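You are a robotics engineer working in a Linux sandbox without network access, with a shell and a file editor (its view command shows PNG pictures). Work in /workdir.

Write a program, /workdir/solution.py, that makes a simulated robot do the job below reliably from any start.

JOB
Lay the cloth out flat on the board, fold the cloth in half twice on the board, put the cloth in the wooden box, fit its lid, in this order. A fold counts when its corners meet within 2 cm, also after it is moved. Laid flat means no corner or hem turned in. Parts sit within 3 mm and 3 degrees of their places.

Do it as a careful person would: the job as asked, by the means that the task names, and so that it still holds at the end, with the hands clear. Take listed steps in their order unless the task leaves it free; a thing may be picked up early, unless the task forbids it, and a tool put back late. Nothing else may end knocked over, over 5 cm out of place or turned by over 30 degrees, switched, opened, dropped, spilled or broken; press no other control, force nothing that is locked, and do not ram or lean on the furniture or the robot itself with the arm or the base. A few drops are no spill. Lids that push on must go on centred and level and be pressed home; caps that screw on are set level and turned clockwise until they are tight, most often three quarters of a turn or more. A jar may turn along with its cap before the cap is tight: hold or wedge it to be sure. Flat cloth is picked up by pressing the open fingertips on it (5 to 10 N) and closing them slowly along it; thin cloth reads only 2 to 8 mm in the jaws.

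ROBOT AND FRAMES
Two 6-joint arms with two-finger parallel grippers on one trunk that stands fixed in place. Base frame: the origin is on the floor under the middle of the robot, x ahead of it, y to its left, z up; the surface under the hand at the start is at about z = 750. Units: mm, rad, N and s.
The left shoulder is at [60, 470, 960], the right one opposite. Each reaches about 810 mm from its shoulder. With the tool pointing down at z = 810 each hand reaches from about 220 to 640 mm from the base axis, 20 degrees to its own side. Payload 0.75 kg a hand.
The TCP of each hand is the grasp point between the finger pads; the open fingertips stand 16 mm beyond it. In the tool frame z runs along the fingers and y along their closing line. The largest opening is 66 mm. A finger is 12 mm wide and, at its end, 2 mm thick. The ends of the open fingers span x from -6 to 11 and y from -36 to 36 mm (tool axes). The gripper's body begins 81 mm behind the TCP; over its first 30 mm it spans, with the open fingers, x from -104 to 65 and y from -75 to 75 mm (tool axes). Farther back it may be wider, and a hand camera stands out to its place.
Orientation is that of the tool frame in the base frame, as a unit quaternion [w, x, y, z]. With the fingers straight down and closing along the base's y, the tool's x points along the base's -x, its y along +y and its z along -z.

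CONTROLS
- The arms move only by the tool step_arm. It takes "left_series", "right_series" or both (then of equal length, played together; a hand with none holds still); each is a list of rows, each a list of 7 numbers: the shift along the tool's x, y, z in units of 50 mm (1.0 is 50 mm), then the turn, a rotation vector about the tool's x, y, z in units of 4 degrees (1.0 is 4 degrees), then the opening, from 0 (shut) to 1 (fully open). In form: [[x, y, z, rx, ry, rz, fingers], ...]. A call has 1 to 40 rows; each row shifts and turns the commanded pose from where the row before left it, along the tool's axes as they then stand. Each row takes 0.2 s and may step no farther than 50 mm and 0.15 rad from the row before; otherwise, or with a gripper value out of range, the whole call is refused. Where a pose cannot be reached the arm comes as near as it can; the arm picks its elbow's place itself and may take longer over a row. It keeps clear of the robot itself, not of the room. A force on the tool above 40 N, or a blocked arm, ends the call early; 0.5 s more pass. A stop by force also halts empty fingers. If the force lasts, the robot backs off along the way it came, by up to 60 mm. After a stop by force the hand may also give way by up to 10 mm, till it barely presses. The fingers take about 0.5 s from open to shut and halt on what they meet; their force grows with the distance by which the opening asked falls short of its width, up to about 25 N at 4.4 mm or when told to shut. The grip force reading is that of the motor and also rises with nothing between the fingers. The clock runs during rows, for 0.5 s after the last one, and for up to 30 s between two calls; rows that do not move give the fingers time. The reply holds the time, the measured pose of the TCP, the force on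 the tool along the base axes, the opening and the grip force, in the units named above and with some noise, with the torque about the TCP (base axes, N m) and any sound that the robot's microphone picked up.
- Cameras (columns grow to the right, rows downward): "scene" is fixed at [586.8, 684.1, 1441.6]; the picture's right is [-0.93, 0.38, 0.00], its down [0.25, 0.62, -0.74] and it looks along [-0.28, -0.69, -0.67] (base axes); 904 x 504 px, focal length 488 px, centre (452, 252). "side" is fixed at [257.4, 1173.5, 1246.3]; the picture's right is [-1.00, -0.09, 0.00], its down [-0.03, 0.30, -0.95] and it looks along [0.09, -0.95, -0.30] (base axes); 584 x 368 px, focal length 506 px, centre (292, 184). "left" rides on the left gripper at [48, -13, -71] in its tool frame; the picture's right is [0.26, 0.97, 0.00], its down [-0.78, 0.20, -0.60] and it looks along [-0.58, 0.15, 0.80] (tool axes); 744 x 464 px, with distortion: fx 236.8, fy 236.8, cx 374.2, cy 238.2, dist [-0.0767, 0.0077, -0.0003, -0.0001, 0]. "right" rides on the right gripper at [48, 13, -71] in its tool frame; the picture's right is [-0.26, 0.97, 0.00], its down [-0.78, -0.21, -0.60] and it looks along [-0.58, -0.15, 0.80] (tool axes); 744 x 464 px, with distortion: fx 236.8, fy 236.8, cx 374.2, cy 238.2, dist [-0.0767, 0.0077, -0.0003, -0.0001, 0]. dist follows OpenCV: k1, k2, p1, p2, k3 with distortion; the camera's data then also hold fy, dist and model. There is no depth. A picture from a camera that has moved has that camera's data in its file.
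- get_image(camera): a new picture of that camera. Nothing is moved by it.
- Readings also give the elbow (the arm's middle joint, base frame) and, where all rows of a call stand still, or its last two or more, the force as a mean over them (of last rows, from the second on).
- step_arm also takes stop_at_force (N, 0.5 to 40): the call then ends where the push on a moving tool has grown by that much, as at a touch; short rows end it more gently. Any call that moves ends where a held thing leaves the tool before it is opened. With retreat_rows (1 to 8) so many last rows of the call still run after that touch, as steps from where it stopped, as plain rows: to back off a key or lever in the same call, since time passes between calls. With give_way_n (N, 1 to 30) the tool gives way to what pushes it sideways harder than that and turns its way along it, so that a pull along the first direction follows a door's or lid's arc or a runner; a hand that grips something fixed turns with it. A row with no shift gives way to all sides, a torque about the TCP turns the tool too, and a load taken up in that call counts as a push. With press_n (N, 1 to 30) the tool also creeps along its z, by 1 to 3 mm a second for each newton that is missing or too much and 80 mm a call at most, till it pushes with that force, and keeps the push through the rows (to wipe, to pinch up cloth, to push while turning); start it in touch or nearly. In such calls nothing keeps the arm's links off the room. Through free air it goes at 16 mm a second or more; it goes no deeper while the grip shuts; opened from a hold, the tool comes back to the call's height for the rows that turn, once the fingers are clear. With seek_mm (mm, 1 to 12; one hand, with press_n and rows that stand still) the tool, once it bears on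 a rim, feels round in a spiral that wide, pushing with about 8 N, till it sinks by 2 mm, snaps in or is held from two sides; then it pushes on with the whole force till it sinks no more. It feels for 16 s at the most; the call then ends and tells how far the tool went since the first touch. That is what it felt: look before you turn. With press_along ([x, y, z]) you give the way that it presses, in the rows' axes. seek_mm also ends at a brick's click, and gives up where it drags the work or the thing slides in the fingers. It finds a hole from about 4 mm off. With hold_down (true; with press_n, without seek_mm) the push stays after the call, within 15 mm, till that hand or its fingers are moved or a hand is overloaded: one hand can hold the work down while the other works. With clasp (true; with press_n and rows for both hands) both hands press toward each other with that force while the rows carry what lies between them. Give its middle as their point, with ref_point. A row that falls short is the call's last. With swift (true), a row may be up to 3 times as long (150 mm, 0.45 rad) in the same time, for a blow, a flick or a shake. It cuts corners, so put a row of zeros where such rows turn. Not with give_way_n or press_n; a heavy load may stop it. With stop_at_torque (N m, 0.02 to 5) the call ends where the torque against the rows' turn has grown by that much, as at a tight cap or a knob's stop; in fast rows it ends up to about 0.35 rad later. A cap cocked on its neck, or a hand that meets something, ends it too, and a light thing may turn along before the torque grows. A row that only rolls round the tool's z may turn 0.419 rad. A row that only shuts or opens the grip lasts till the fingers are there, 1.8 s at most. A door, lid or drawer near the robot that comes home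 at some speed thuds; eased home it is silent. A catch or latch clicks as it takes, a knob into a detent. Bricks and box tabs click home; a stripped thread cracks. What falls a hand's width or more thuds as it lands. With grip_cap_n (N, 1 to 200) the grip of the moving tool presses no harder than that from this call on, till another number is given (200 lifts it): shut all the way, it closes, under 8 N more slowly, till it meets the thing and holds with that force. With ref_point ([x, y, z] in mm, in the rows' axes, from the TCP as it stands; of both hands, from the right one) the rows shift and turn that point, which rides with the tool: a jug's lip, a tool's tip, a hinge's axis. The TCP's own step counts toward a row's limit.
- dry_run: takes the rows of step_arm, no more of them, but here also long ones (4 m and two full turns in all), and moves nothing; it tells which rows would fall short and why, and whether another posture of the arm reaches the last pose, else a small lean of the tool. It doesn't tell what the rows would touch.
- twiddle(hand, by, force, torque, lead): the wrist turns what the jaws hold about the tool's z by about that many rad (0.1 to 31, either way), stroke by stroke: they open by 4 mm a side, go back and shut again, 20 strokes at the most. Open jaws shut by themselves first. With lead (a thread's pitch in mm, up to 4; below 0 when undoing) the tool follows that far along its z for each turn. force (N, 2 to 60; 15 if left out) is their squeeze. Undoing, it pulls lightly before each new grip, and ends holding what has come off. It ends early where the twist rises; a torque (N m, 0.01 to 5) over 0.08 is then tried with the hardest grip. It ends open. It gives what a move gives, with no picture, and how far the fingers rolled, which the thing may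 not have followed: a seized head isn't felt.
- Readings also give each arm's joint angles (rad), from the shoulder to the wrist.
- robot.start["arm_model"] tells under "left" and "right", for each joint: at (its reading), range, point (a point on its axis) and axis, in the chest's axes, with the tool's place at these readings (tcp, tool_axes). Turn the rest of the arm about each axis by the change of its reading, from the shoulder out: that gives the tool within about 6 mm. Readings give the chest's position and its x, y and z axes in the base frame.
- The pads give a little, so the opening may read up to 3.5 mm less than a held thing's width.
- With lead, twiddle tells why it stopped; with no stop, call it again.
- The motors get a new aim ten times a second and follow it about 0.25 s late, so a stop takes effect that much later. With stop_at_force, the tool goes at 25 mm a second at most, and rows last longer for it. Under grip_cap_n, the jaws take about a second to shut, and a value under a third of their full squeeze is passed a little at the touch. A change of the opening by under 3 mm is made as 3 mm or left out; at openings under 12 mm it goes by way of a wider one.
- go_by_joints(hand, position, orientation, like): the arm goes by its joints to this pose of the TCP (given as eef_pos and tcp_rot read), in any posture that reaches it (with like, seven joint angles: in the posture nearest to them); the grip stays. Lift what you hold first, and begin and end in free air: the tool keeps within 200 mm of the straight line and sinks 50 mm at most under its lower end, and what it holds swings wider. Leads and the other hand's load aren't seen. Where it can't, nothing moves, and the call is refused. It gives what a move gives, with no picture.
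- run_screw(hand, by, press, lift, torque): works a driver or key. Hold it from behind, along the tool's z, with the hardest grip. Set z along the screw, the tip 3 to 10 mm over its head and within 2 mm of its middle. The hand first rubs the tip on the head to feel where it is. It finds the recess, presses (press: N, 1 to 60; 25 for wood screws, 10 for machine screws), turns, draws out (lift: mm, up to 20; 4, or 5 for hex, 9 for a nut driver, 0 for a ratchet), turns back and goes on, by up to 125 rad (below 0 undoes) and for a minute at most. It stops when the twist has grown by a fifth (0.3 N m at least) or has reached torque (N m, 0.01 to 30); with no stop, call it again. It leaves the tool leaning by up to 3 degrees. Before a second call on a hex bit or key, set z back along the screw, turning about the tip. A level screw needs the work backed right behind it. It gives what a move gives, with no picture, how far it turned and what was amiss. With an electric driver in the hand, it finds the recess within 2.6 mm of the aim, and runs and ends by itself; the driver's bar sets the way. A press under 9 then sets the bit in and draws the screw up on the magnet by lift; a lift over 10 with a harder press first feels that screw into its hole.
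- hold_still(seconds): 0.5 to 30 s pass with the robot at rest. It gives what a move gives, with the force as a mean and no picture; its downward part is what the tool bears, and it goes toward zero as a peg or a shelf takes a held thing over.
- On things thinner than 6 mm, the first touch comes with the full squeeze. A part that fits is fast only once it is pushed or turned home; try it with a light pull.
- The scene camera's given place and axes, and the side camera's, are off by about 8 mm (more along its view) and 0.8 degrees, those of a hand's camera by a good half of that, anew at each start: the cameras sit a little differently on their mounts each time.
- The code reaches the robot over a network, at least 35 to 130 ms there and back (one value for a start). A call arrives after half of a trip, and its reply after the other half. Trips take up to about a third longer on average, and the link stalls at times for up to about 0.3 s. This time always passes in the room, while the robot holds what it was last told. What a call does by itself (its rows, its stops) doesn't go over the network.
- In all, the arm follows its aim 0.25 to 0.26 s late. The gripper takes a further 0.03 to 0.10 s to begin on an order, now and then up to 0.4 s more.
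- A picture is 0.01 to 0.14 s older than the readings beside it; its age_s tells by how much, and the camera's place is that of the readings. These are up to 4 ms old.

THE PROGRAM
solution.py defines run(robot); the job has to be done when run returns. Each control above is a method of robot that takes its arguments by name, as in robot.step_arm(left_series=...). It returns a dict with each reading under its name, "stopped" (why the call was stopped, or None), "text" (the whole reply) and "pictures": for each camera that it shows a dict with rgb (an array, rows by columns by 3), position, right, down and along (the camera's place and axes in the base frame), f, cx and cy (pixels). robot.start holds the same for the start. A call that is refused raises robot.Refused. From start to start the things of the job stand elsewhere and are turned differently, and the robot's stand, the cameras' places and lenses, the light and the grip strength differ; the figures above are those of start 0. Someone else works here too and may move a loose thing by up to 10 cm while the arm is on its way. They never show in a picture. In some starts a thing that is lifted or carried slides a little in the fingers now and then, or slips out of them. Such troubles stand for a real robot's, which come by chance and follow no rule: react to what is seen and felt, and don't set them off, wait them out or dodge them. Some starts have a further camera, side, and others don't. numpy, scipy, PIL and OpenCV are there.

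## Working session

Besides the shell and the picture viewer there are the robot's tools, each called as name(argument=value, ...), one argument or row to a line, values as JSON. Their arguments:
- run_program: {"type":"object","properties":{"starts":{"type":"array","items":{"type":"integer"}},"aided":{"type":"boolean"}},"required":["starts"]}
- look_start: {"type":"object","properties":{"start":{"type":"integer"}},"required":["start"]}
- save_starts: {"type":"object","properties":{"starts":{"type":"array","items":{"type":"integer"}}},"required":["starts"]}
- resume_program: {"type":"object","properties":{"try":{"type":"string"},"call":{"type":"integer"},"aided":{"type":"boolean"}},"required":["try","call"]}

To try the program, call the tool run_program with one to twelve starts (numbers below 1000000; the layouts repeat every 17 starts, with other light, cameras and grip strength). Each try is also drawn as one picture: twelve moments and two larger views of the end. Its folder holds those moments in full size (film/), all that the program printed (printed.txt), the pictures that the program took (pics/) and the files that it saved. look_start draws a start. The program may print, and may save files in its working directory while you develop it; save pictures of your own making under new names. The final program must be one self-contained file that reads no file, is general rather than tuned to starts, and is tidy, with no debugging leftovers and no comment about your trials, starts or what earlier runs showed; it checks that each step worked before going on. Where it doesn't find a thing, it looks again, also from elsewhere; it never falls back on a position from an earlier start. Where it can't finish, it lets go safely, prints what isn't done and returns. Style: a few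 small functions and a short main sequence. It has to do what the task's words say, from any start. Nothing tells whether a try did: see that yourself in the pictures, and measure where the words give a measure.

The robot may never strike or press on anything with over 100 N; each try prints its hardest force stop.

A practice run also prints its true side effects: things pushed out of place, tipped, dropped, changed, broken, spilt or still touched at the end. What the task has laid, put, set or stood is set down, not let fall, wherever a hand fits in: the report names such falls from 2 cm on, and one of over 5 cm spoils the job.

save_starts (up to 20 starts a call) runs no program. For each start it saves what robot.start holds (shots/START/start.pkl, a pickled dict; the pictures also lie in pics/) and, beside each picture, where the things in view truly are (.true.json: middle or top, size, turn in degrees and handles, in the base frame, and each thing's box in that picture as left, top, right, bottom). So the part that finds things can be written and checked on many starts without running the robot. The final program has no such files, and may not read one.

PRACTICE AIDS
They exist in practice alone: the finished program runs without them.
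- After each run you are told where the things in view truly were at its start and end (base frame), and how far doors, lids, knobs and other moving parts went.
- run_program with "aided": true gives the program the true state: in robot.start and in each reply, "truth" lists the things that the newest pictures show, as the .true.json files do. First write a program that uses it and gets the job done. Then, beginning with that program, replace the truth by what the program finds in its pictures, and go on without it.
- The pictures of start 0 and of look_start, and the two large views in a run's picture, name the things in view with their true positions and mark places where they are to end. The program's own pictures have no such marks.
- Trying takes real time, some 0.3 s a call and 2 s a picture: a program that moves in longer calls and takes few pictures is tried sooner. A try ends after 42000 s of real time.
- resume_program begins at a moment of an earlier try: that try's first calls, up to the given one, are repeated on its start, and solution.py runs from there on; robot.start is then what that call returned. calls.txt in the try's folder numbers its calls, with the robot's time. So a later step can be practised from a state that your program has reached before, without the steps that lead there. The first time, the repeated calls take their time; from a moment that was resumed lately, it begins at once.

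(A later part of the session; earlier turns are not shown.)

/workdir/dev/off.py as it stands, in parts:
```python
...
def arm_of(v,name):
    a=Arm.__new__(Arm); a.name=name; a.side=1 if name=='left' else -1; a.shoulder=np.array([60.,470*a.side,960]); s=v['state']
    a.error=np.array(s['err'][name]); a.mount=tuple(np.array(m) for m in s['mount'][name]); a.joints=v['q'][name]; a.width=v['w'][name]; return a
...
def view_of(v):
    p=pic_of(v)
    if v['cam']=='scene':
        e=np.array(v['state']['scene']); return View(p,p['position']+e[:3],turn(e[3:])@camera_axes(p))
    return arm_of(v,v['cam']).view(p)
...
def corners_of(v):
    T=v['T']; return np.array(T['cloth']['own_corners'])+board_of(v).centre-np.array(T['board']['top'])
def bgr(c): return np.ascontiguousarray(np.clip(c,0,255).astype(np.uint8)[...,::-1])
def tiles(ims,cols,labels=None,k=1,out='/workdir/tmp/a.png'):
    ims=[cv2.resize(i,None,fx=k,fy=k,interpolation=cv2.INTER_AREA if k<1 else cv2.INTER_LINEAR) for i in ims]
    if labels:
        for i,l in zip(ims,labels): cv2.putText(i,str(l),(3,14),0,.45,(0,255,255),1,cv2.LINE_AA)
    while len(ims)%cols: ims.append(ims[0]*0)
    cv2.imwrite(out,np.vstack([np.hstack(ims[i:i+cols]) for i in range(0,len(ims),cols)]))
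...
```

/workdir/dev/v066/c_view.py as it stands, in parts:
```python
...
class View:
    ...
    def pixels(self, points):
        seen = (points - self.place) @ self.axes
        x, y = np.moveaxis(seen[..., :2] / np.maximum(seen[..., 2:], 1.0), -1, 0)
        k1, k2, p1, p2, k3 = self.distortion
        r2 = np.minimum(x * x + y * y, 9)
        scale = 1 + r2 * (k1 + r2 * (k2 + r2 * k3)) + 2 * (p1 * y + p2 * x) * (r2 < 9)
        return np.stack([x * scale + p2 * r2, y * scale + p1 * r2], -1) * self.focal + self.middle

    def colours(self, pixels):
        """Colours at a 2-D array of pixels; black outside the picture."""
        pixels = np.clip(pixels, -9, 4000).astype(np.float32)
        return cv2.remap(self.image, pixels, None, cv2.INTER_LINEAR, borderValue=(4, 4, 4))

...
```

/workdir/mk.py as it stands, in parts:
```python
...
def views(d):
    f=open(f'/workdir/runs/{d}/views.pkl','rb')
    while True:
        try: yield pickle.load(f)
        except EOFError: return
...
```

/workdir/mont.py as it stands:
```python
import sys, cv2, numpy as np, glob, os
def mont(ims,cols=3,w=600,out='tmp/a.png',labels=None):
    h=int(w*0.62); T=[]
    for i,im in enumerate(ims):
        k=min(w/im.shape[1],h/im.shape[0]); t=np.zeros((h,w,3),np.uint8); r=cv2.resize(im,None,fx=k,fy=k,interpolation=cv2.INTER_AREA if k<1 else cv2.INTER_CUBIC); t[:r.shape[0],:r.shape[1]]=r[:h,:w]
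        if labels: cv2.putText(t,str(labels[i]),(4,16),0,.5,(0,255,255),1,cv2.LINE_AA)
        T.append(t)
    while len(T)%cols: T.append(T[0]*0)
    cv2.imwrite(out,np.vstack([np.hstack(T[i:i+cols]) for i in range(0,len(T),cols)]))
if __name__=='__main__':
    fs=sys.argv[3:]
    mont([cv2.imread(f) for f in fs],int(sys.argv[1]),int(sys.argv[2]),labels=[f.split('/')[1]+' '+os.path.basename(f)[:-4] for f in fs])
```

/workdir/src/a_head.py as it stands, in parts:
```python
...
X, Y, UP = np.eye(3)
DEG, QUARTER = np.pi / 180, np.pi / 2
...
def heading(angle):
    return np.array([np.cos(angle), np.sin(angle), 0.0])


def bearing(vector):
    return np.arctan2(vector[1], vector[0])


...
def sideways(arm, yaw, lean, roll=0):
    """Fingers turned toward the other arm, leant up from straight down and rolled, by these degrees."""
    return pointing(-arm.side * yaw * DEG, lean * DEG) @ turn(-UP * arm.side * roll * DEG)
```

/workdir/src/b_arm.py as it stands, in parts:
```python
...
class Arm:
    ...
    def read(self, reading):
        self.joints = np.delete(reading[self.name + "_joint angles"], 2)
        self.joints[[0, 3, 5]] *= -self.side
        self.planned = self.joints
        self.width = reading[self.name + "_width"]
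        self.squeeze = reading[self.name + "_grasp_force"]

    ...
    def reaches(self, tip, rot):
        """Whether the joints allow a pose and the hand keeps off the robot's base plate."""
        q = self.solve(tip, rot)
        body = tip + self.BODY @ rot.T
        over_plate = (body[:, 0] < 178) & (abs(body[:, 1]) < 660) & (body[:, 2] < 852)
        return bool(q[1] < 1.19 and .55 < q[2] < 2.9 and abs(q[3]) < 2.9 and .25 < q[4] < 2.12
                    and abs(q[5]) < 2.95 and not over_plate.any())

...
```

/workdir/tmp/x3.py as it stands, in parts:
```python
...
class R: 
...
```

```bash
cd /workdir && cat src/h_*.py src/i_*.py dev/spy.py dev/e26.py dev/e20.py mk.py; cat tmp/w1.py tmp/w2.py; cat dev/off.py
```

```text
# ---------------------------------------------------------------- box and lid

def spot_wood(view, board):
    """The rough places of the box and of the lid, which is the one with a dark knob."""
    def free(points):
        return np.all([off_centre(square, points) > size / 2 for square, size in zip(squares, (BOARD, BOX))], 0)

    def knob(square):
        red = view.colours(view.pixels(ground(square.centre + UP * 20, 0, 40, 2)))[..., 0]
        return ndimage.black_tophat(ndimage.uniform_filter(red, 5), 25)[10:-10, 10:-10].max() / np.median(red)

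    squares = [board]
    for _ in range(2):
        squares.append(find_square(view, place_on(board, 40, -380, LID_HEIGHT - BOARD_HEIGHT), 380, BOX, free)[1])
    box, lid = sorted(squares[1:], key=knob)
    return Square(box.centre + UP * (BOX_HEIGHT - LID_HEIGHT), box.yaw), lid


def fit_slab(views, rough, height, spread, least):
    """The top of the box or the lid, fitted to at least so many points of its outline in these views."""
    def square(x):
        return Square(rough.centre + x[:3] * (spread, spread, 2), wrap(rough.yaw, QUARTER) + x[3] * 5 * DEG)

    x, agreeing = fit_outlines(lambda x: [(view, *slab_outline(square(x), BOX, height, view.place)) for view in views],
                               4, (45, 25, 10, 4))
    SAY('fit', x.round(1), agreeing, square(x).centre, round(square(x).yaw / DEG, 1))
    if agreeing < least:
        raise Trouble("the box or its lid is not where it was seen")
    return square(x)


def measure(rig, rough, height):
    """Look down at the box or the lid with the hand turned three ways. Gives its top."""
    arm, views = rig.right, []
    for yaw in (60, 0, -60):
        rig.move({arm: [rig.rise(arm), arm.step_to(rough.centre, pointing(yaw * DEG), 1.0, 230), Step()]})
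        views.append(rig.look(arm))
    return fit_slab(views, rough, height, 25, 70)


def find_box_and_lid(rig):
    """Spot both with the scene camera, or else with the hand's, and measure them from nearby."""
    rig.park(rig.arms)
    for left in (None, -380, -480, -280):
        if left:
            rig.move({rig.right: [rig.right.step_to(place_on(rig.board, 40, left), pointing(QUARTER), 1.0, 380)]})
        box, lid = spot_wood(rig.look(rig.right) if left else rig.scene(), rig.board)
        try:
            return measure(rig, box, BOX_HEIGHT), measure(rig, lid, LID_PLATE)
        except Trouble as trouble:
            print(trouble)
    raise Trouble("the box and its lid are not in view")


def stow(rig, cloth, box):
    """Hang the folded cloth by its four corners and lay it into the box. Gives the box."""
    arm, yaw = rig.right, cloth.frame(rig.board.yaw)[1] + QUARTER / 2
    holds = {arm: arm.level_step(cloth.outer_corners(rig.board.yaw)[2] + heading(yaw) * 25, yaw, 1.0)}
    pinch(rig, holds, 6)
    rig.robot.both('pinched')
    rig.carry(shifted(holds, heading(yaw) * 20 + UP * 100), shifted(holds, heading(yaw) * 100 + UP * 250), speed=100)

    def above_floor(across, up):
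        tip = place_on(box, across, across, up - BOX_DEPTH)
        return {arm: Step(tip, turn(UP * wrap(box.yaw + QUARTER / 2 - yaw)) @ holds[arm].rot)}

    rig.carry(above_floor(70, 255), speed=150)
    box = fit_slab([rig.look(arm), rig.scene()], box, BOX_HEIGHT, 25, 15)
    rig.carry(*(above_floor(*point) for point in ((40, 190), (-10, 115), (-60, 40), (-62, 16))), speed=80)
    rig.robot.both('in')
    rig.grip(holds, .4)
    rig.carry(above_floor(-62, 80))
    return box


def put_lid_on(rig, box, lid):
    """Take the lid by its knob, see how it sits in the hand, and press it into the box. Gives its rise."""
    arm, outward = rig.right, bearing(lid.centre - rig.right.shoulder)
    hold = arm.level_step(lid.centre, outward + wrap(lid.yaw + QUARTER / 2 - outward, QUARTER), 1.0, 40)
    if not hold:
        raise Trouble("the lid is out of reach")
    rig.move({arm: [arm.step_to(hold.tip + UP * up, hold.rot, 1.0) for up in (130, 60)]})
    if length(fit_slab([rig.look(arm)], lid, LID_PLATE, 25, 8).centre - lid.centre) > 7:
        raise Trouble("the lid has moved")
    rig.carry({arm: Step(hold.tip + UP * 9, hold.rot)}, speed=100)
    rig.press({arm: hold}, 3, [1.0] * 6 + [.8, .6, .5, .42, .34, 0.0, 0.0], grip_cap_n=200)
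    rig.robot.both('gripped')
    if abs(arm.width - KNOB) > 4:
        raise Trouble("the fingers missed the knob")
    gripped = arm.goal.tip
    rig.carry({arm: Step(hold.tip + UP * 90, hold.rot)}, speed=100)
    tip, rot = arm.pose()
    held = fit_slab([rig.look(arm)], Square(lid.centre + tip - gripped, lid.yaw), LID_PLATE, 3, 0)
    swing = turn(UP * wrap(box.yaw - held.yaw, QUARTER))
    home = {arm: Step(box.centre + UP * LID_PLATE + swing @ (tip - held.centre), swing @ rot)}
    rig.carry(shifted(home, UP * 55), speed=120)
    rig.carry(shifted(home, UP * 14), speed=60)
    rig.press(home, 15, [0.0] * 12)
    SAY('pressed', arm.goal.tip[2] - gripped[2])
    if arm.goal.tip[2] - gripped[2] > BOX_HEIGHT - LID_PLATE + 4:
        rig.press(home, 15, [0.0] * 5, seek_mm=6)
    rig.robot.both(('sought', arm.goal.tip - home[arm].tip, arm.goal.tip[2] - gripped[2]))
    rise = arm.goal.tip[2] - gripped[2]
    rig.grip(home, 1.0)
    return rise


# ---------------------------------------------------------------- the job

def check_fold(rig, place, sizes):
    """Look at the folded cloth and make sure that it has these sizes."""
    cloth = find_cloth(rig, place)
    SAY('check', cloth.frame(rig.board.yaw)[0][:2].round(), cloth.frame(rig.board.yaw)[2].round(), round(cloth.share, 2))
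    if max(sizes) < CLOTH: rig.robot.inspect(cloth)
    if abs(cloth.frame(rig.board.yaw)[2] - sizes).max() > 25:
        raise Trouble("the fold is not true")
    return cloth


def fold_twice(rig, cloth):
    """Fold the flat cloth to a strip, turn that to point away from the robot and fold it again."""
    first_fold(rig, cloth)
    cloth = check_fold(rig, work_place(rig), (CLOTH / 2, CLOTH))
    place = work_place(rig, 38, 115) - X * 28
    for _ in range(3):
        slide_strip(rig, cloth, place)
        cloth = check_fold(rig, place, (CLOTH, CLOTH / 2))
        if length(cloth.frame(0)[0] - place) < 12:
            break
    crease(rig, cloth)
    second_fold(rig, check_fold(rig, place, (CLOTH, CLOTH / 2)))
    return check_fold(rig, place - X * 65, (CLOTH / 2, CLOTH / 2))


def pack_cloth(rig):
    for _ in range(2):
        with recovering(rig):
            cloth = fold_twice(rig, spread(rig))
            if _ == 0 and rig.robot.t < 600: continue
            return stow(rig, cloth, find_box_and_lid(rig)[0])
    raise Trouble("the cloth could not be folded and put away")


def close_box(rig):
    for _ in range(2):
        with recovering(rig):
            box, lid = find_box_and_lid(rig)
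            rise = put_lid_on(rig, box, lid)
            return measure(rig, Square(box.centre + UP * LID_PLATE, box.yaw), BOX_HEIGHT + LID_PLATE)
    raise Trouble("the lid is not on")


def main(rig):
    calibrate(rig)
    pack_cloth(rig)
    close_box(rig)
    rig.park(rig.arms)
import pickle, time, sys
np.set_printoptions(precision=1, suppress=True, linewidth=220)
class Spy:
    """dev wrapper: logs each call"""
    def __init__(s,robot):
        s.r=robot; s.Refused=robot.Refused; s.start=dict(robot.start); s.T={}; s.n=CALL0; s.t0=time.time(); s.rig=None; s.log=open('log.txt','w'); s.pk=open('views.pkl','wb'); s.t=0; s.marks={}
        s.start['pictures']=dict(s.start.get('pictures',{})); s.note(s.start)
        for h in ('left','right'):
            if h not in s.start['pictures']: s.start['pictures'][h]=s.get_image(camera=h)['pictures'][h]
    def note(s,r):
        for t in r.get('truth',[]): s.T[t['name']]=t
    def where(s):
        f=sys._getframe(2); o=[]
        while f and f.f_code.co_name!='run':
            if f.f_code.co_name not in('move','picture','<listcomp>','<dictcomp>','call','main','pack_cloth','fold_twice','close_box'): o.append(f.f_code.co_name)
            f=f.f_back
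        return '/'.join(o[::-1])
    def cloth(s):
        t=s.T.get('cloth'); return f"{np.array(t['own_corners']).astype(int).tolist()} open={t['lies_open']} top={t['top_z']}" if t else ''
    def corners(s): return np.array(s.T['cloth']['own_corners'])
    def state(s):
        g=s.rig; return dict(err={a.name:a.error.tolist() for a in (g.left,g.right)},mount={a.name:[m.tolist() for m in a.mount] for a in (g.left,g.right)},scene=g.scene_error.tolist(),board=g.board and [g.board.centre.tolist(),float(g.board.yaw)],arms=[a.name for a in g.arms])
    def get_image(s,camera):
        r=s.r.get_image(camera=camera); s.n+=1; s.note(r); w=s.where(); print(s.n,'pic',camera,w,file=s.log,flush=True)
        if s.rig and s.rig.board:
            p=dict(r['pictures'][camera]); p['rgb']=cv2.imencode('.jpg',p['rgb'],[1,97,cv2.IMWRITE_JPEG_SAMPLING_FACTOR,cv2.IMWRITE_JPEG_SAMPLING_FACTOR_444])[1]
            pickle.dump(dict(n=s.n,cam=camera,where=w,pic=p,q={a.name:a.joints for a in (s.rig.left,s.rig.right)},w={a.name:a.width for a in (s.rig.left,s.rig.right)},T=dict(s.T),state=s.state()),s.pk); s.pk.flush()
        return r
    def __getattr__(s,name):
        def call(**k):
            r=getattr(s.r,name)(**k); s.n+=1; s.note(r); s.t=r.get('time_s',s.t); o=f"{s.n} {name if name!='step_arm' else ''} {s.where()} t={s.t} {r.get('stopped') or ''}"
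            for a in (s.rig.left,s.rig.right):
                if (a.name+'_series' in k or k.get('hand')==a.name) and name!='dry_run':
                    a.read(r); o+=f"\n     {a.name[0]} {a.pose()[0]} e={a.pose()[0]-a.goal.tip} F={r[a.name+'_force']} w={a.width} g={a.squeeze} lean={np.arcsin(-a.pose()[1][2,0])/DEG:.0f}"
            x=[l for l in r.get('text','').split('\n') if l.strip() and not l.startswith(('left_','right_','time_s','chest','truth','stopped','left joints','right joints','stops so'))]
            if x: o+='\n     TEXT '+' | '.join(x)[:300]
            d=s.gap()
            if d<45: o+=f'\n     NEAR {d:.0f}'
            c=s.cloth()
            if c!=s.marks.get('c'): o+='\n     cloth '+c; s.marks['c']=c
            for x in r:
                if 'sound' in x or 'heard' in x: o+=f'\n     {x} {r[x]}'
            print(o,file=s.log,flush=True); return r
        return call
    def gap(s):
        P=[]
        for a in (s.rig.left,s.rig.right):
            t,R=a.pose(); w=t-R[:,2]*HAND; e=a.shoulder+turn(UP*a.joints[0])@turn(Y*a.joints[1])@UPPER_ARM
            P.append(np.vstack([t+Arm.BODY@R.T,np.linspace(t,w,6),np.linspace(w,e,8)]))
        return length(P[0][:,None]-P[1]).min()
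    def nearest(s,p):
        c=s.corners()+s.rig.board.centre-s.T['board']['top']; return (p-c[length(c-p).argmin()]).round()
    def both(s,tag,only=None):
        A=only or [a for a in s.rig.arms if a.pose()[0][1]<500]
        for a in A: s.rig.look(a)
        if only: return s.say(*tag)
        s.rig.scene(); s.say(tag,[(a.width,a.pose()[0].round()) for a in A])
    def inspect(s,cloth):
        rig=s.rig; mid,yaw,size=cloth.frame(rig.board.yaw); C=cloth.outer_corners(rig.board.yaw)
        def over(arm,p,face,H=230):
            rot=pointing(face,-4*DEG); return arm.step_to(p+UP*H-rot@arm.mount[0],rot,1.0)
        def shots(P):
            rig.park([a for a in rig.arms if a not in P]); rig.move({a:[p,Step()] for a,p in P.items()}); [rig.look(a) for a in P]
        with suppress(Trouble):
            if size.min()>250:
                for l,r in ((0,3),(1,2)): shots({rig.left:over(rig.left,C[l],yaw-QUARTER),rig.right:over(rig.right,C[r],yaw+QUARTER)})
            elif size[1]>250: shots({rig.left:over(rig.left,C[1],yaw-QUARTER),rig.right:over(rig.right,C[2],yaw+QUARTER)})
            elif size[0]>250:
                for k in (2,3): shots({rig.right:over(rig.right,C[k],yaw+QUARTER)})
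            else:
                shots({rig.right:over(rig.right,C[2],yaw+QUARTER/2)}); shots({rig.right:over(rig.right,mid,yaw+QUARTER,280)})
                shots({rig.right:rig.right.step_to(C[2]-heading(yaw+1.1)*45+UP*25,pointing(yaw+1.1,35*DEG),1.0)})
    def say(s,*a):
        print(f'#{s.n} t={s.t} real={time.time()-s.t0:.0f}',*a,s.cloth(),flush=True); print('##',*a,file=s.log,flush=True)
def attach(spy,rig):
    spy.rig=rig; globals()["SAY"]=spy.say
    if STATE and spy.start['time_s']>0:
        for a in (rig.left,rig.right):
            a.error=np.array(STATE['err'][a.name]); a.mount=tuple(np.array(m) for m in STATE['mount'][a.name]); a.goal=Step(*a.pose()); a.opening=0.0 if a.squeeze>2 else min(1.,a.width/66)
        rig.scene_error=np.array(STATE['scene']); rig.board=Square(np.array(STATE['board'][0]),STATE['board'][1]); rig.arms=[a for a in rig.arms if a.name in STATE['arms']]
    return rig
P={'rounds':1}
def run(robot):
    spy=Spy(robot); rig=attach(spy,Rig(spy))
    try:
        if not rig.board: calibrate(rig)
        try: spread(rig)
        except Trouble: lies_flat(find_cloth(rig,work_place(rig)),rig.board)
    except Exception: import traceback; spy.say(traceback.format_exc()[-700:])
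    print(' '*3000)
P={}
def run(robot):
    spy=Spy(robot); rig=attach(spy,Rig(spy))
    try: main(rig)
    except Exception: import traceback; spy.say(traceback.format_exc()[-700:])
    print(' '*3000)
#!/usr/bin/env python3
"""mk.py exp.py [try call]: src/*.py + spy + exp -> solution.py (state of the calibration taken from that try)"""
import sys,glob,pickle,py_compile,os
os.chdir('/workdir')
def views(d):
    f=open(f'/workdir/runs/{d}/views.pkl','rb')
    while True:
        try: yield pickle.load(f)
        except EOFError: return
if __name__=='__main__':
    st=next(views(sys.argv[2]))['state'] if len(sys.argv)>2 else None
    open('solution.py','w').write(''.join(open(f).read() for f in sorted(glob.glob('src/*.py')))+f'\nSTATE={st!r}\nCALL0={sys.argv[3] if st else 0}\n'+open('dev/spy.py').read()+''.join(open(f).read() for f in sys.argv[1].split('+')))
    py_compile.compile('solution.py',doraise=True); os.system('date')
"""w1.py RUN [starts] : collect watch triples"""
exec(open('/workdir/dev/off.py').read())
def triples(d):
    V=[v for v in mk.views(d) if v['where'].endswith('watch/look')]
    return [V[i:i+3] for i in range(0,len(V)-2,3)]
def upright(v,t,half=130,p=1.6):
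    view=view_of(v); ac=heading(bearing(t-view.place)-QUARTER)
    P=t+np.arange(-half,half+1,p)[:,None]*ac+np.arange(130,-60,-p)[:,None,None]*UP
    return view,P,view.colours(view.pixels(P))
if __name__=='__main__':
    ims=[];L=[]
    for d,ks in (('068_start0',(0,4)),('068_start1',(0,3)),('068_start2',(0,)),('068_start3',(0,5)),('068_start8',(0,5))):
        TT=triples(d)
        for k in ks:
            row=[]
            for v in TT[k]:
                T=corners_of(v); t=T[T[:,2].argmin()]; view,P,col=upright(v,t,160,2)
                m=np.log(col)@(-1,2,-1)<.27; sh=view.shows(P)
                row.append(np.vstack([bgr(col),np.uint8(np.dstack([m*255,m*255*sh,~sh*200]))]))
            ims.append(np.hstack(row)); L.append(f"{d[9:]} {v['cam'][0]}{v['n']} {(t-view.place)[2]:.0f}")
    tiles(ims,3,L,1)
__name__='x'; exec(open('/workdir/tmp/w1.py').read())
ims=[];L=[]
for d in sorted(glob.glob(f'/workdir/runs/{sys.argv[1]}_*')):
    d=d.split('/')[-1]; last=None; k=0
    for tr in triples(d):
        V=[view_of(v) for v in tr]; T=corners_of(tr[-1]); t=T[T[:,2].argmin()]
        top_=arm_of(tr[0],'left' if tr[0]['cam']=='right' else 'right').pose()[0]
        if not 0<t[2]-V[0].place[2]<90 or (last is not None and length(t-last)<12): continue
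        last=t; k+=1
        if k>int(sys.argv[2]): break
        try: H=Hanging(V,top_)
        except Trouble: print(d,tr[-1]['n'],'none'); continue
        yaw=wrap((1 if tr[0]['cam']=='right' else -1)*H.yaw/DEG-90,180)+90
        row=[]
        for v in tr:
            view,P,col=upright(v,t,90,1.6); im=bgr(col); _,P2,_=upright(v,t,180,1.6); m=Hanging.hides_wall(view,P2)[:,56:56+im.shape[1]]
            im[m&~ndimage.binary_erosion(m)]=(255,255,0)
            q=length(view.pixels(P)-view.pixels(H.tip)); i,j=np.unravel_index(q.argmin(),q.shape); cv2.circle(im,(int(j),int(i)),2,(0,0,255),-1); row.append(im[10:105])
        ims.append(np.hstack(row)); L.append(f"{d[9:]} {v['cam'][0]}{v['n']} e{(H.tip-t).round().astype(int)} y{yaw:.0f} w{H.widths.round().astype(int)}".replace('  ',' '))
tiles(ims,4,L,1.15)
"""offline helpers: load src + rebuild views"""
import sys,glob,pickle; sys.path.insert(0,'/workdir')
import mk
from mont import mont
exec(''.join(open(f).read() for f in sorted(glob.glob('/workdir/src/*.py'))))
np.set_printoptions(precision=1,suppress=True,linewidth=200)
def arm_of(v,name):
    a=Arm.__new__(Arm); a.name=name; a.side=1 if name=='left' else -1; a.shoulder=np.array([60.,470*a.side,960]); s=v['state']
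    a.error=np.array(s['err'][name]); a.mount=tuple(np.array(m) for m in s['mount'][name]); a.joints=v['q'][name]; a.width=v['w'][name]; return a
def pic_of(v):
    p=dict(v['pic']); p['rgb']=cv2.imdecode(p['rgb'],1); return developed(p)
def view_of(v):
    p=pic_of(v)
    if v['cam']=='scene':
        e=np.array(v['state']['scene']); return View(p,p['position']+e[:3],turn(e[3:])@camera_axes(p))
    return arm_of(v,v['cam']).view(p)
def board_of(v): b=v['state']['board']; return Square(np.array(b[0]),b[1])
def corners_of(v):
    T=v['T']; return np.array(T['cloth']['own_corners'])+board_of(v).centre-np.array(T['board']['top'])
def bgr(c): return np.ascontiguousarray(np.clip(c,0,255).astype(np.uint8)[...,::-1])
def tiles(ims,cols,labels=None,k=1,out='/workdir/tmp/a.png'):
    ims=[cv2.resize(i,None,fx=k,fy=k,interpolation=cv2.INTER_AREA if k<1 else cv2.INTER_LINEAR) for i in ims]
    if labels:
        for i,l in zip(ims,labels): cv2.putText(i,str(l),(3,14),0,.45,(0,255,255),1,cv2.LINE_AA)
    while len(ims)%cols: ims.append(ims[0]*0)
    cv2.imwrite(out,np.vstack([np.hstack(ims[i:i+cols]) for i in range(0,len(ims),cols)]))
def top(v,half=190,pitch=.8,cen=None,mark=True):
    V=view_of(v); c=corners_of(v); B=board_of(v)
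    if cen is None: cen=np.array(v['T']['cloth']['centre'])+B.centre-v['T']['board']['top']; cen[2]=B.centre[2]+2
    im=bgr(V.colours(V.pixels(ground(cen,0,half,pitch))))
    for i,p in enumerate(c):
        q=((p-cen)[:2]+half)/pitch
        if mark: cv2.circle(im,(int(q[1]),int(q[0])),2,(255,0,0),-1); cv2.putText(im,str(i),(int(q[1])+3,int(q[0])-3),0,.4,(0,200,0),1)
    return im
def show(C,v,half=220,p=1.2):
    B=board_of(v); cen=C.cells.mean(0); im=top(v,half,p,cen); f=lambda x:tuple(int(k) for k in (((x-cen)[:2]+half)/p)[::-1])
    for x in C.points[C.mask&~ndimage.binary_erosion(C.mask)]: cv2.circle(im,f(x),0,(0,255,0),-1)
    for c in C.tips()[:7]: cv2.line(im,f(c.place),f(c.place+heading(c.inward)*25),(0,0,255),1); cv2.putText(im,f'{c.chance:.2f}'[1:],f(c.place+heading(c.inward)*25),0,.45,(0,0,0),2)
    return im
def surveys(d):
    V=[v for v in mk.views(d) if v['where'].endswith('survey/look')]
    return list(zip(V[0::2],V[1::2]))
def cloth_of(P): return Cloth([view_of(v) for v in P],np.array(P[0]['T']['cloth']['centre']),board_of(P[0]))
```

```bash
cd /workdir && cat > tmp/w1.py <<'E'
"""collect watch triples"""
exec(open('/workdir/dev/off.py').read())
def triples(d):
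    V=[v for v in mk.views(d) if v['where'].endswith('level_views/look')]
    T=[V[i:i+3] for i in range(0,len(V)-2,3)]
    back={}; out=[]
    for t in T:
        if 'watch' in t[0]['where']: out.append(t)
        else: back[t[0]['cam']]=t
    return out,back
def upright(v,t,half=130,p=1.6,up=130,down=60):
    view=view_of(v); ac=heading(bearing(t-view.place)-QUARTER)
    P=t+np.arange(-half,half+1,p)[:,None]*ac+np.arange(up,-down,-p)[:,None,None]*UP
    return view,P,view.colours(view.pixels(P))
E
cat > tmp/w2.py <<'E'
exec(open('/workdir/tmp/w1.py').read())
ims=[];L=[]
for s in sys.argv[2].split(','):
    d=f'{sys.argv[1]}_start{s}'; TT,back=triples(d)
    for tr in TT:
        T=corners_of(tr[-1]); k=T[:,2].argmin(); t=T[k]
        row=[bgr(upright(v,t,80,1.3,120,25)[2]) for v in tr]
        ims.append(np.hstack(row)); L.append(f"{s} {tr[-1]['cam'][0]}{tr[-1]['n']} c{k}")
tiles(ims,4,L,1)
E
python3 tmp/w2.py 069 0,1,2,3,8,12
```

```text
(no output)
```

View /workdir/tmp/a.png

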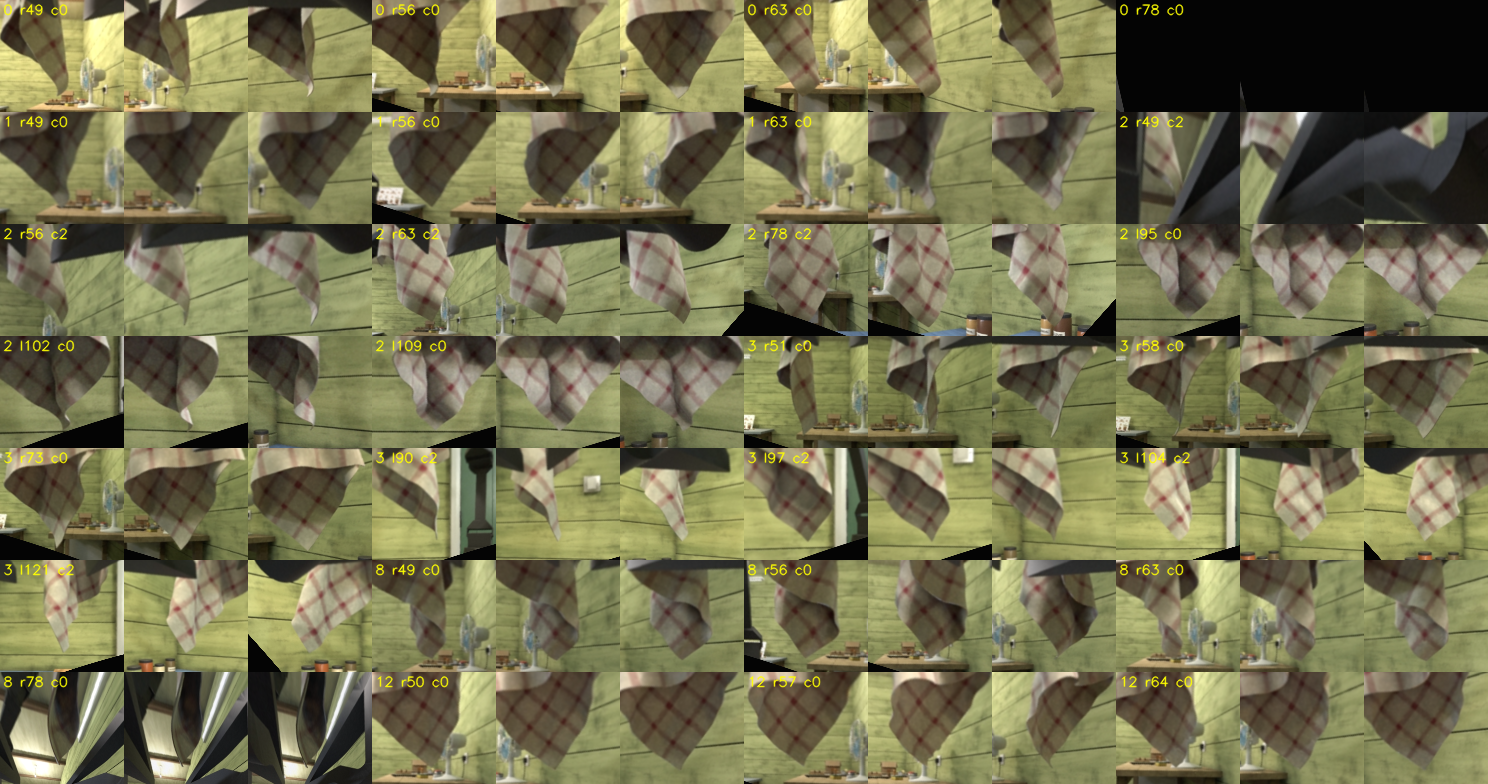

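```bash
cd /workdir && ./lg 069_start0 63 80 | cut -c1-200; ./lg 069_start2 64 72 | cut -c1-200
```

```text
63 pic right spread/open_up/turn_edge_on/watch/level_views/look
## watch [31. -6. -377.] 164 [64. 51. 55.] err [4. 5. 7.]
64 spread/open_up/comb/bite t=127.0 
 r [461.8 -50.9 990.5] e=[3.8 -2.8 -2.1] F=[-8.1, -3.1, 1.4] w=65.7 g=0.1 lean=88
65 spread/open_up/comb/bite t=129.4 
 r [400.2 104.2 987.1] e=[-3.1 2. 0.1] F=[-9.2, -7.3, 1.1] w=65.7 g=0.1 lean=88
66 pic right spread/open_up/comb/bite/both/look
## at
67 spread/open_up/comb/bite/grip t=131.8 
 r [401.6 105.2 988. ] e=[-1.7 3. 1. ] F=[-4.8, -3.3, 1.9] w=19.8 g=0.0 lean=88
68 spread/open_up/comb/bite t=134.0 
 r [402.6 105.6 988.5] e=[-0.8 3.4 1.5] F=[-0.7, -1.6, 2.0] w=2.7 g=11.8 lean=88
69 pic right spread/open_up/comb/bite/both/look
## bit 2.7 11.8 [57.2 5.4 -33.3]
70 go_by_joints spread/open_up/comb/anchor t=134.9 
 r [402.1 105.4 986.9] e=[-0.4 -0.2 -1.5] F=[-2.2, -2.8, -2.7] w=2.7 g=11.4 lean=87
71 spread/open_up/comb t=137.9 
 r [407.8 109.7 908.4] e=[5.2 4.1 34.9] F=[-3.8, -3.9, 18.3] w=2.7 g=11.6 lean=87
## combed 2.7 11.6 [5. 4. -80.]
72 spread/open_up/comb t=140.5 
 r [409.9 110.9 925.7] e=[-40.1 136.9 7. ] F=[-3.5, -2.6, 0.3] w=65.7 g=0.0 lean=86
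 TEXT right hand out of reach, approached as far as the arm can: row 1 (row 1: the arm can't take that pose from this posture; short by 0.0 mm and 0.105 rad)
73 spread/open_up/watch/level_views t=141.8 
 r [396.1 145.2 898. ] e=[-26.4 216.3 -105.2] F=[-6.2, -7.0, 3.5] w=48.9 g=0.0 lean=84
 TEXT right hand out of reach, approached as far as the arm can: row 2 (row 2: joint 2 at its end (1 is at the shoulder); short by 44.0 mm and 0.07 rad)
74 pic right spread/open_up/watch/level_views/look
75 spread/open_up/watch/level_views t=142.8 
 r [397.6 145.2 896. ] e=[49.8 209. -107.2] F=[-4.9, -4.8, 1.9] w=38.7 g=0.0 lean=84
 TEXT right hand out of reach, approached as far as the arm can: row 1 (row 1: joint 2 at its end (1 is at the shoulder); short by 31.0 mm and 0.017 rad)
76 pic right spread/open_up/watch/level_views/look
77 spread/open_up/watch/level_views t=143.7 
 r [397.1 146.2 895.6] e=[137. 162.8 -107.7] F=[-3.0, -3.5, 1.6] w=26.4 g=0.1 lean=84
 TEXT right hand out of reach, approached as far as the arm can: row 1 (row 1: joint 2 at its end (1 is at the shoulder); short by 47.0 mm and 0.07 rad)
78 pic right spread/open_up/watch/level_views/look
## watch [108. 98. -526.] 144 [137. 137. 137.] err [80. 132. -133.]
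## TROUBLE [3.0, 26.4]
79 spread/__exit__/recovering/let_go/grip t=145.2 
 r [397.3 146.2 895.9] e=[137.2 162.8 -107.3] F=[-0.4, 0.3, -0.8] w=66.0 g=0.0 lean=84
80 spread/__exit__/recovering/let_go/park t=146.1 
 r [395.9 147.4 895.6] e=[35.9 677.4 -134.4] F=[-2.0, -2.7, 1.5] w=66.0 g=0.0 lean=84
 TEXT right hand out of reach, approached as far as the arm can: row 1 (row 1: joint 2 at its end (1 is at the shoulder); short by 45.0 mm and 0.07 rad)
64 spread/open_up/comb/bite t=117.9 
 r [478.2 -108.4 1008.1] e=[0.9 -6.1 -1.5] F=[-9.4, -2.4, 0.4] w=65.7 g=0.1 lean=88
65 spread/open_up/comb/bite t=120.5 
 r [419.1 49.1 1001.4] e=[-3.5 1.1 -2.6] F=[-8.8, -6.2, 1.0] w=65.7 g=0.0 lean=87
66 pic right spread/open_up/comb/bite/both/look
## at
67 spread/open_up/comb/bite/grip t=122.4 
 r [420.9 49.9 1002.3] e=[-1.7 1.9 -1.7] F=[-7.9, -6.6, 1.2] w=20.1 g=0.2 lean=87
68 spread/open_up/comb/bite t=124.6 
 r [420.9 49.9 1002.3] e=[-1.7 1.9 -1.7] F=[-8.1, -5.9, 0.9] w=2.3 g=1.7 lean=87
69 pic right spread/open_up/comb/bite/both/look
## bit 2.3 1.7 [46.4 2.1 -39.2]
70 go_by_joints spread/open_up/comb/anchor t=125.5 
 r [420.5 49.7 1001.3] e=[-0.4 -0.2 -1. ] F=[-1.4, 0.3, -0.8] w=2.3 g=1.5 lean=87
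71 spread/open_up/comb t=128.6 
 r [422.5 52.4 894. ] e=[1.6 2.6 6.7] F=[-8.9, -5.8, 6.1] w=2.3 g=2.2 lean=87
## combed 2.3 2.2 [2. 3. -108.]
72 spread/open_up/comb t=131.4 
 r [469.7 -83.3 932.1] e=[1.3 -1.6 -1.5] F=[10.8, 3.7, -5.5] w=66.1 g=0.1 lean=87
```

```bash
cd /workdir && cat tmp/x3.py; cat > tmp/x4.py <<'E'
exec(open('/workdir/dev/off.py').read())
v=next(mk.views('069_start0')); L=arm_of(v,'left'); R=arm_of(v,'right'); L.error*=0; R.error*=0
for z,lean in ((1345,84),(1345,95),(1320,84),(1300,84)):
  print('z',z,'lean',lean)
  for y in (140,100,60,20,-20):
    o=[]
    for x in (300,340,380,420,460):
        ok=[w for w in range(-60,181,3) if L.reaches(np.array([x,y,z],float),sideways(L,w,lean))]
        o.append(f'{min(ok):4d}..{max(ok):3d}'+('*' if len(ok)!=(max(ok)-min(ok))//3+1 else ' ') if ok else '    -     ')
    print(y,*o)
for roll in (0,180):
 for z in (1010,960,900,850):
  print('taker z',z,'roll',roll)
  for y in (140,100,60,20,-60,-130):
    o=[]
    for x in (300,340,380,420,460):
        ok=[w for w in range(0,181,3) if R.reaches(np.array([x,y,z],float),sideways(R,w,88,roll))]
        o.append(f'{min(ok):4d}..{max(ok):3d}'+('*' if len(ok)!=(max(ok)-min(ok))//3+1 else ' ') if ok else '    -     ')
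    print(y,*o)
E
python3 tmp/x4.py
```

```text
"""kinematic dry run of open_up with a fake robot"""
exec(open('/workdir/dev/off.py').read())
v=next(mk.views('067_start12'))
class R: 
    def __getattr__(s,n): return lambda *a,**k: np.zeros(3)
rig=Rig.__new__(Rig); rig.robot=R(); rig.board=board_of(v); rig.arms=rig.left,rig.right=[arm_of(v,n) for n in('left','right')]
for a in rig.arms: a.goal=Step(a.shoulder+[300,60*a.side,70],pointing(0)); a.opening=1; a.width=2; a.squeeze=5; a.joints=a.solve(*a.goal[:2])
def move(paths,*a,**k):
    for steps in zip_longest(*paths.values(),fillvalue=Step()):
        if all(s.tip is None for s in steps):
            for arm,s in zip(paths,steps):
                if s.opening is not None: arm.opening=s.opening
            continue
        Q={a:(a.joints,a.joints) for a in rig.arms}
        for arm,s in zip(paths,steps):
            if s.opening is not None: arm.opening=s.opening
            if s.tip is not None: Q[arm]=(arm.joints,arm.solve(*s[:2])); arm.joints=Q[arm][1]; arm.goal=s
        gap=[];sp=[];low=[]
        for t in np.linspace(0,1,12):
            P=[];T=[]
            for a in rig.arms:
                q=mix(*Q[a],t); tp,Ro=a.pose(q); w=tp-Ro[:,2]*HAND; e=a.shoulder+turn(UP*q[0])@turn(Y*q[1])@UPPER_ARM
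                P.append(np.vstack([tp+Arm.BODY@Ro.T,np.linspace(tp,w,6),np.linspace(w,e,8)])); T.append(tp)
            gap.append(length(P[0][:,None]-P[1]).min()); sp.append(length(T[0]-T[1])); low.append(np.vstack(P)[:,2].min())
        print(sys._getframe(1).f_code.co_name,*[f"{a.name[0]} {a.goal.tip.round()} {(a.joints/DEG).round().astype(int)}" for a in paths],f'gap {min(gap):.0f} span {min(sp):.0f}-{max(sp):.0f} low {min(low):.0f}')
rig.move=move; rig.look=lambda a:None; SAY=lambda *a:None
def pinch(rig,holds):
    for a,h in holds.items(): a.goal=h; a.joints=a.solve(*h[:2]); a.opening=0
class Hanging:
    n=0
    def __init__(s,views,top):
        Hanging.n+=1; s.tip=top+[20,np.sign(top[1])*50,-410]; s.yaw={1:.5,2:1.6,3:1.7,4:.5}.get(Hanging.n,1.6); s.widths=np.zeros(3)
    def section(s,u): return s.tip[None]+UP*u
lay_down=lambda *a:None
open_up(rig,rig.left,Corner(np.array([500,300,745.]),3))
z 1345 lean 84
140  -27..135   -24..126   -24..114   -18..105   -15.. 93 
100  -15..129   -15..120   -12..111    -9..102    -6.. 90 
60   -6..123    -3..114    -3..105     0.. 96     6.. 87 
20    6..117     6..108     9.. 99    12.. 90    18.. 78 
-20   18..111    18..102    21.. 93    24.. 81    33.. 69 
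z 1345 lean 95
140  -36..144*  -36..135*  -33..123*  -27..114*  -24..102*
100  -27..141*  -24..129*  -21..120*  -18..111*  -15.. 99*
60  -15..135*  -12..126*  -12..114*   -9..105*   -3.. 96*
20   -3..129*   -3..120*    0..111*    3..102*    6.. 90*
-20    6..120*    9..114*    9..105*   12.. 93*   18.. 84*
z 1320 lean 84
140  -33..141   -30..132   -30..120   -24..111   -21.. 99 
100  -21..135   -21..126   -18..117   -15..108   -12.. 96 
60  -12..129    -9..120    -9..111    -6..102     0.. 93 
20    0..123     0..114     3..105     6.. 96     9.. 87 
-20    9..117    12..108    15.. 99    18.. 90    24.. 78 
z 1300 lean 84
140  -39..147   -36..135   -33..126   -30..114   -24..105 
100  -27..141   -24..132   -21..120   -18..111   -15..102 
60  -15..135   -15..126   -12..117    -9..108    -6.. 96 
20   -6..129    -3..120    -3..111     0..102     6.. 90 
-20    6..123     6..114     9..105    12.. 96    18.. 84 
taker z 1010 roll 0
140    6..132*    6..123*    9..117*   12..108*   15.. 99*
100    0..138*    0..132*    0..123*    0..114*    3..108*
60    0..147*    0..138*    0..132*    0..123*    0..114*
20    0..153*    0..147*    0..138*    0..129*    0..120*
-60    0..159*    0..156*    0..150*    0..138*    0..129*
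-130    0..156*    0..150*    0..147*    0..144*    0..138*
taker z 960 roll 0
140    6..132*    6..126*    9..117*    9..108*   12.. 99*
100    0..141*    0..132*    0..123*    0..117*    3..108*
60    0..147*    0..138*    0..132*    0..123*    0..114*
20    0..156*    0..147*    0..138*    0..129*    0..120*
-60    0..162*    0..156*    0..150*    0..141*    0..129*
-130    0..159*    0..153*    0..150*    0..144*    0..138*
taker z 900 roll 0
140    9..126*    9..120*   12..111*   15..105*   18.. 96*
100    0..135*    0..129*    0..120*    3..111*    6..102*
60    0..144*    0..135*    0..126*    0..120*    0..111*
20    0..150*    0..141*    0..132*    0..126*    0..117*
-60    0..162*    0..156*    0..147*    0..135*    0..126*
-130    0..162*    0..156*    0..150*    0..144*    0..132*
taker z 850 roll 0
140   15..120*   18..114*   21..105*   24.. 96*   27.. 87*
100    6..129*    6..120*    9..114*   12..105*   15.. 96*
60    0..135*    0..129*    0..120*    0..111*    3..102*
20    0..144*    0..135*    0..126*    0..117*    0..108*
-60    0..159*    0..147*    0..138*    0..129*    0..120*
-130    0..165*    0..159*    0..147*    0..135*    0..126*
taker z 1010 roll 180
140    6..132*    6..123*    9..117*   12..108*   15.. 99*
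100    0..138*    0..132*    0..123*    0..114*    3..108*
60    0..147*    0..138*    0..132*    0..123*    0..114*
20    0..153*    0..147*    0..138*    0..129*    0..120*
-60    0..159*    0..156*    0..150*    0..138*    0..129*
-130    0..156*    0..150*    0..147*    0..144*    0..138*
taker z 960 roll 180
140    6..132*    6..126*    9..117*    9..108*   12.. 99*
100    0..141*    0..132*    0..123*    0..117*    3..108*
60    0..147*    0..138*    0..132*    0..123*    0..114*
20    0..156*    0..147*    0..138*    0..129*    0..120*
-60    0..162*    0..156*    0..150*    0..141*    0..129*
-130    0..159*    0..153*    0..150*    0..144*    0..138*
taker z 900 roll 180
140    9..126*    9..120*   12..111*   15..105*   18.. 96*
100    0..135*    0..129*    0..120*    3..111*    6..102*
60    0..144*    0..135*    0..126*    0..120*    0..111*
20    0..150*    0..141*    0..132*    0..126*    0..117*
-60    0..162*    0..156*    0..147*    0..135*    0..126*
-130    0..162*    0..156*    0..150*    0..144*    0..132*
taker z 850 roll 180
140   15..120*   18..114*   21..105*   24.. 96*   27.. 87*
100    6..129*    6..120*    9..114*   12..105*   15.. 96*
60    0..135*    0..129*    0..120*    0..111*    3..102*
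20    0..144*    0..135*    0..126*    0..117*    0..108*
-60    0..159*    0..147*    0..138*    0..129*    0..120*
-130    0..165*    0..159*    0..147*    0..135*    0..126*
```

```bash
cd /workdir && cat runs/0[3-6]*/log.txt | grep TEXT | sed -E 's/[-0-9.]+/N/g; s/(left|right)/H/g' | cut -c1-190 | sort | uniq -c | sort -rn | head -20
```

```text
     54      TEXT H hand out of reach, approached as far as the arm can: row N (row N: joint N at its end (N is at the shoulder); short by N mm and N rad)
     13      TEXT H hand out of reach, approached as far as the arm can: row N (row N: the arm is stretched; short by N mm and N rad)
      8      TEXT H hand out of reach, approached as far as the arm can: row N (row N: the arm would meet the robot's body; short by N mm and N rad)
      8      TEXT H hand out of reach, approached as far as the arm can: row N (row N: the arm would meet the other arm; short by N mm and N rad)
      8      TEXT H hand out of reach, approached as far as the arm can: row N (row N: the arm is stretched; short by N mm and N rad) | the H forearm leant on something, up to N N
      3      TEXT the H tool went since the first touch: [N, N, N]
      2      TEXT the H upper arm leant on something, up to N N | hardest press of base, trunk or arm so far: N N
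      1      TEXT the H forearm leant on something, up to N N
      1      TEXT hardest press of base, trunk or arm so far: N N
      1      TEXT H hand out of reach, approached as far as the arm can: row N (row N: the arm can't take that pose from this posture; short by N mm and N rad)
      1      TEXT H hand out of reach, approached as far as the arm can: row N (row N: joint N, N at its end (N is at the shoulder); short by N mm and N rad)
```

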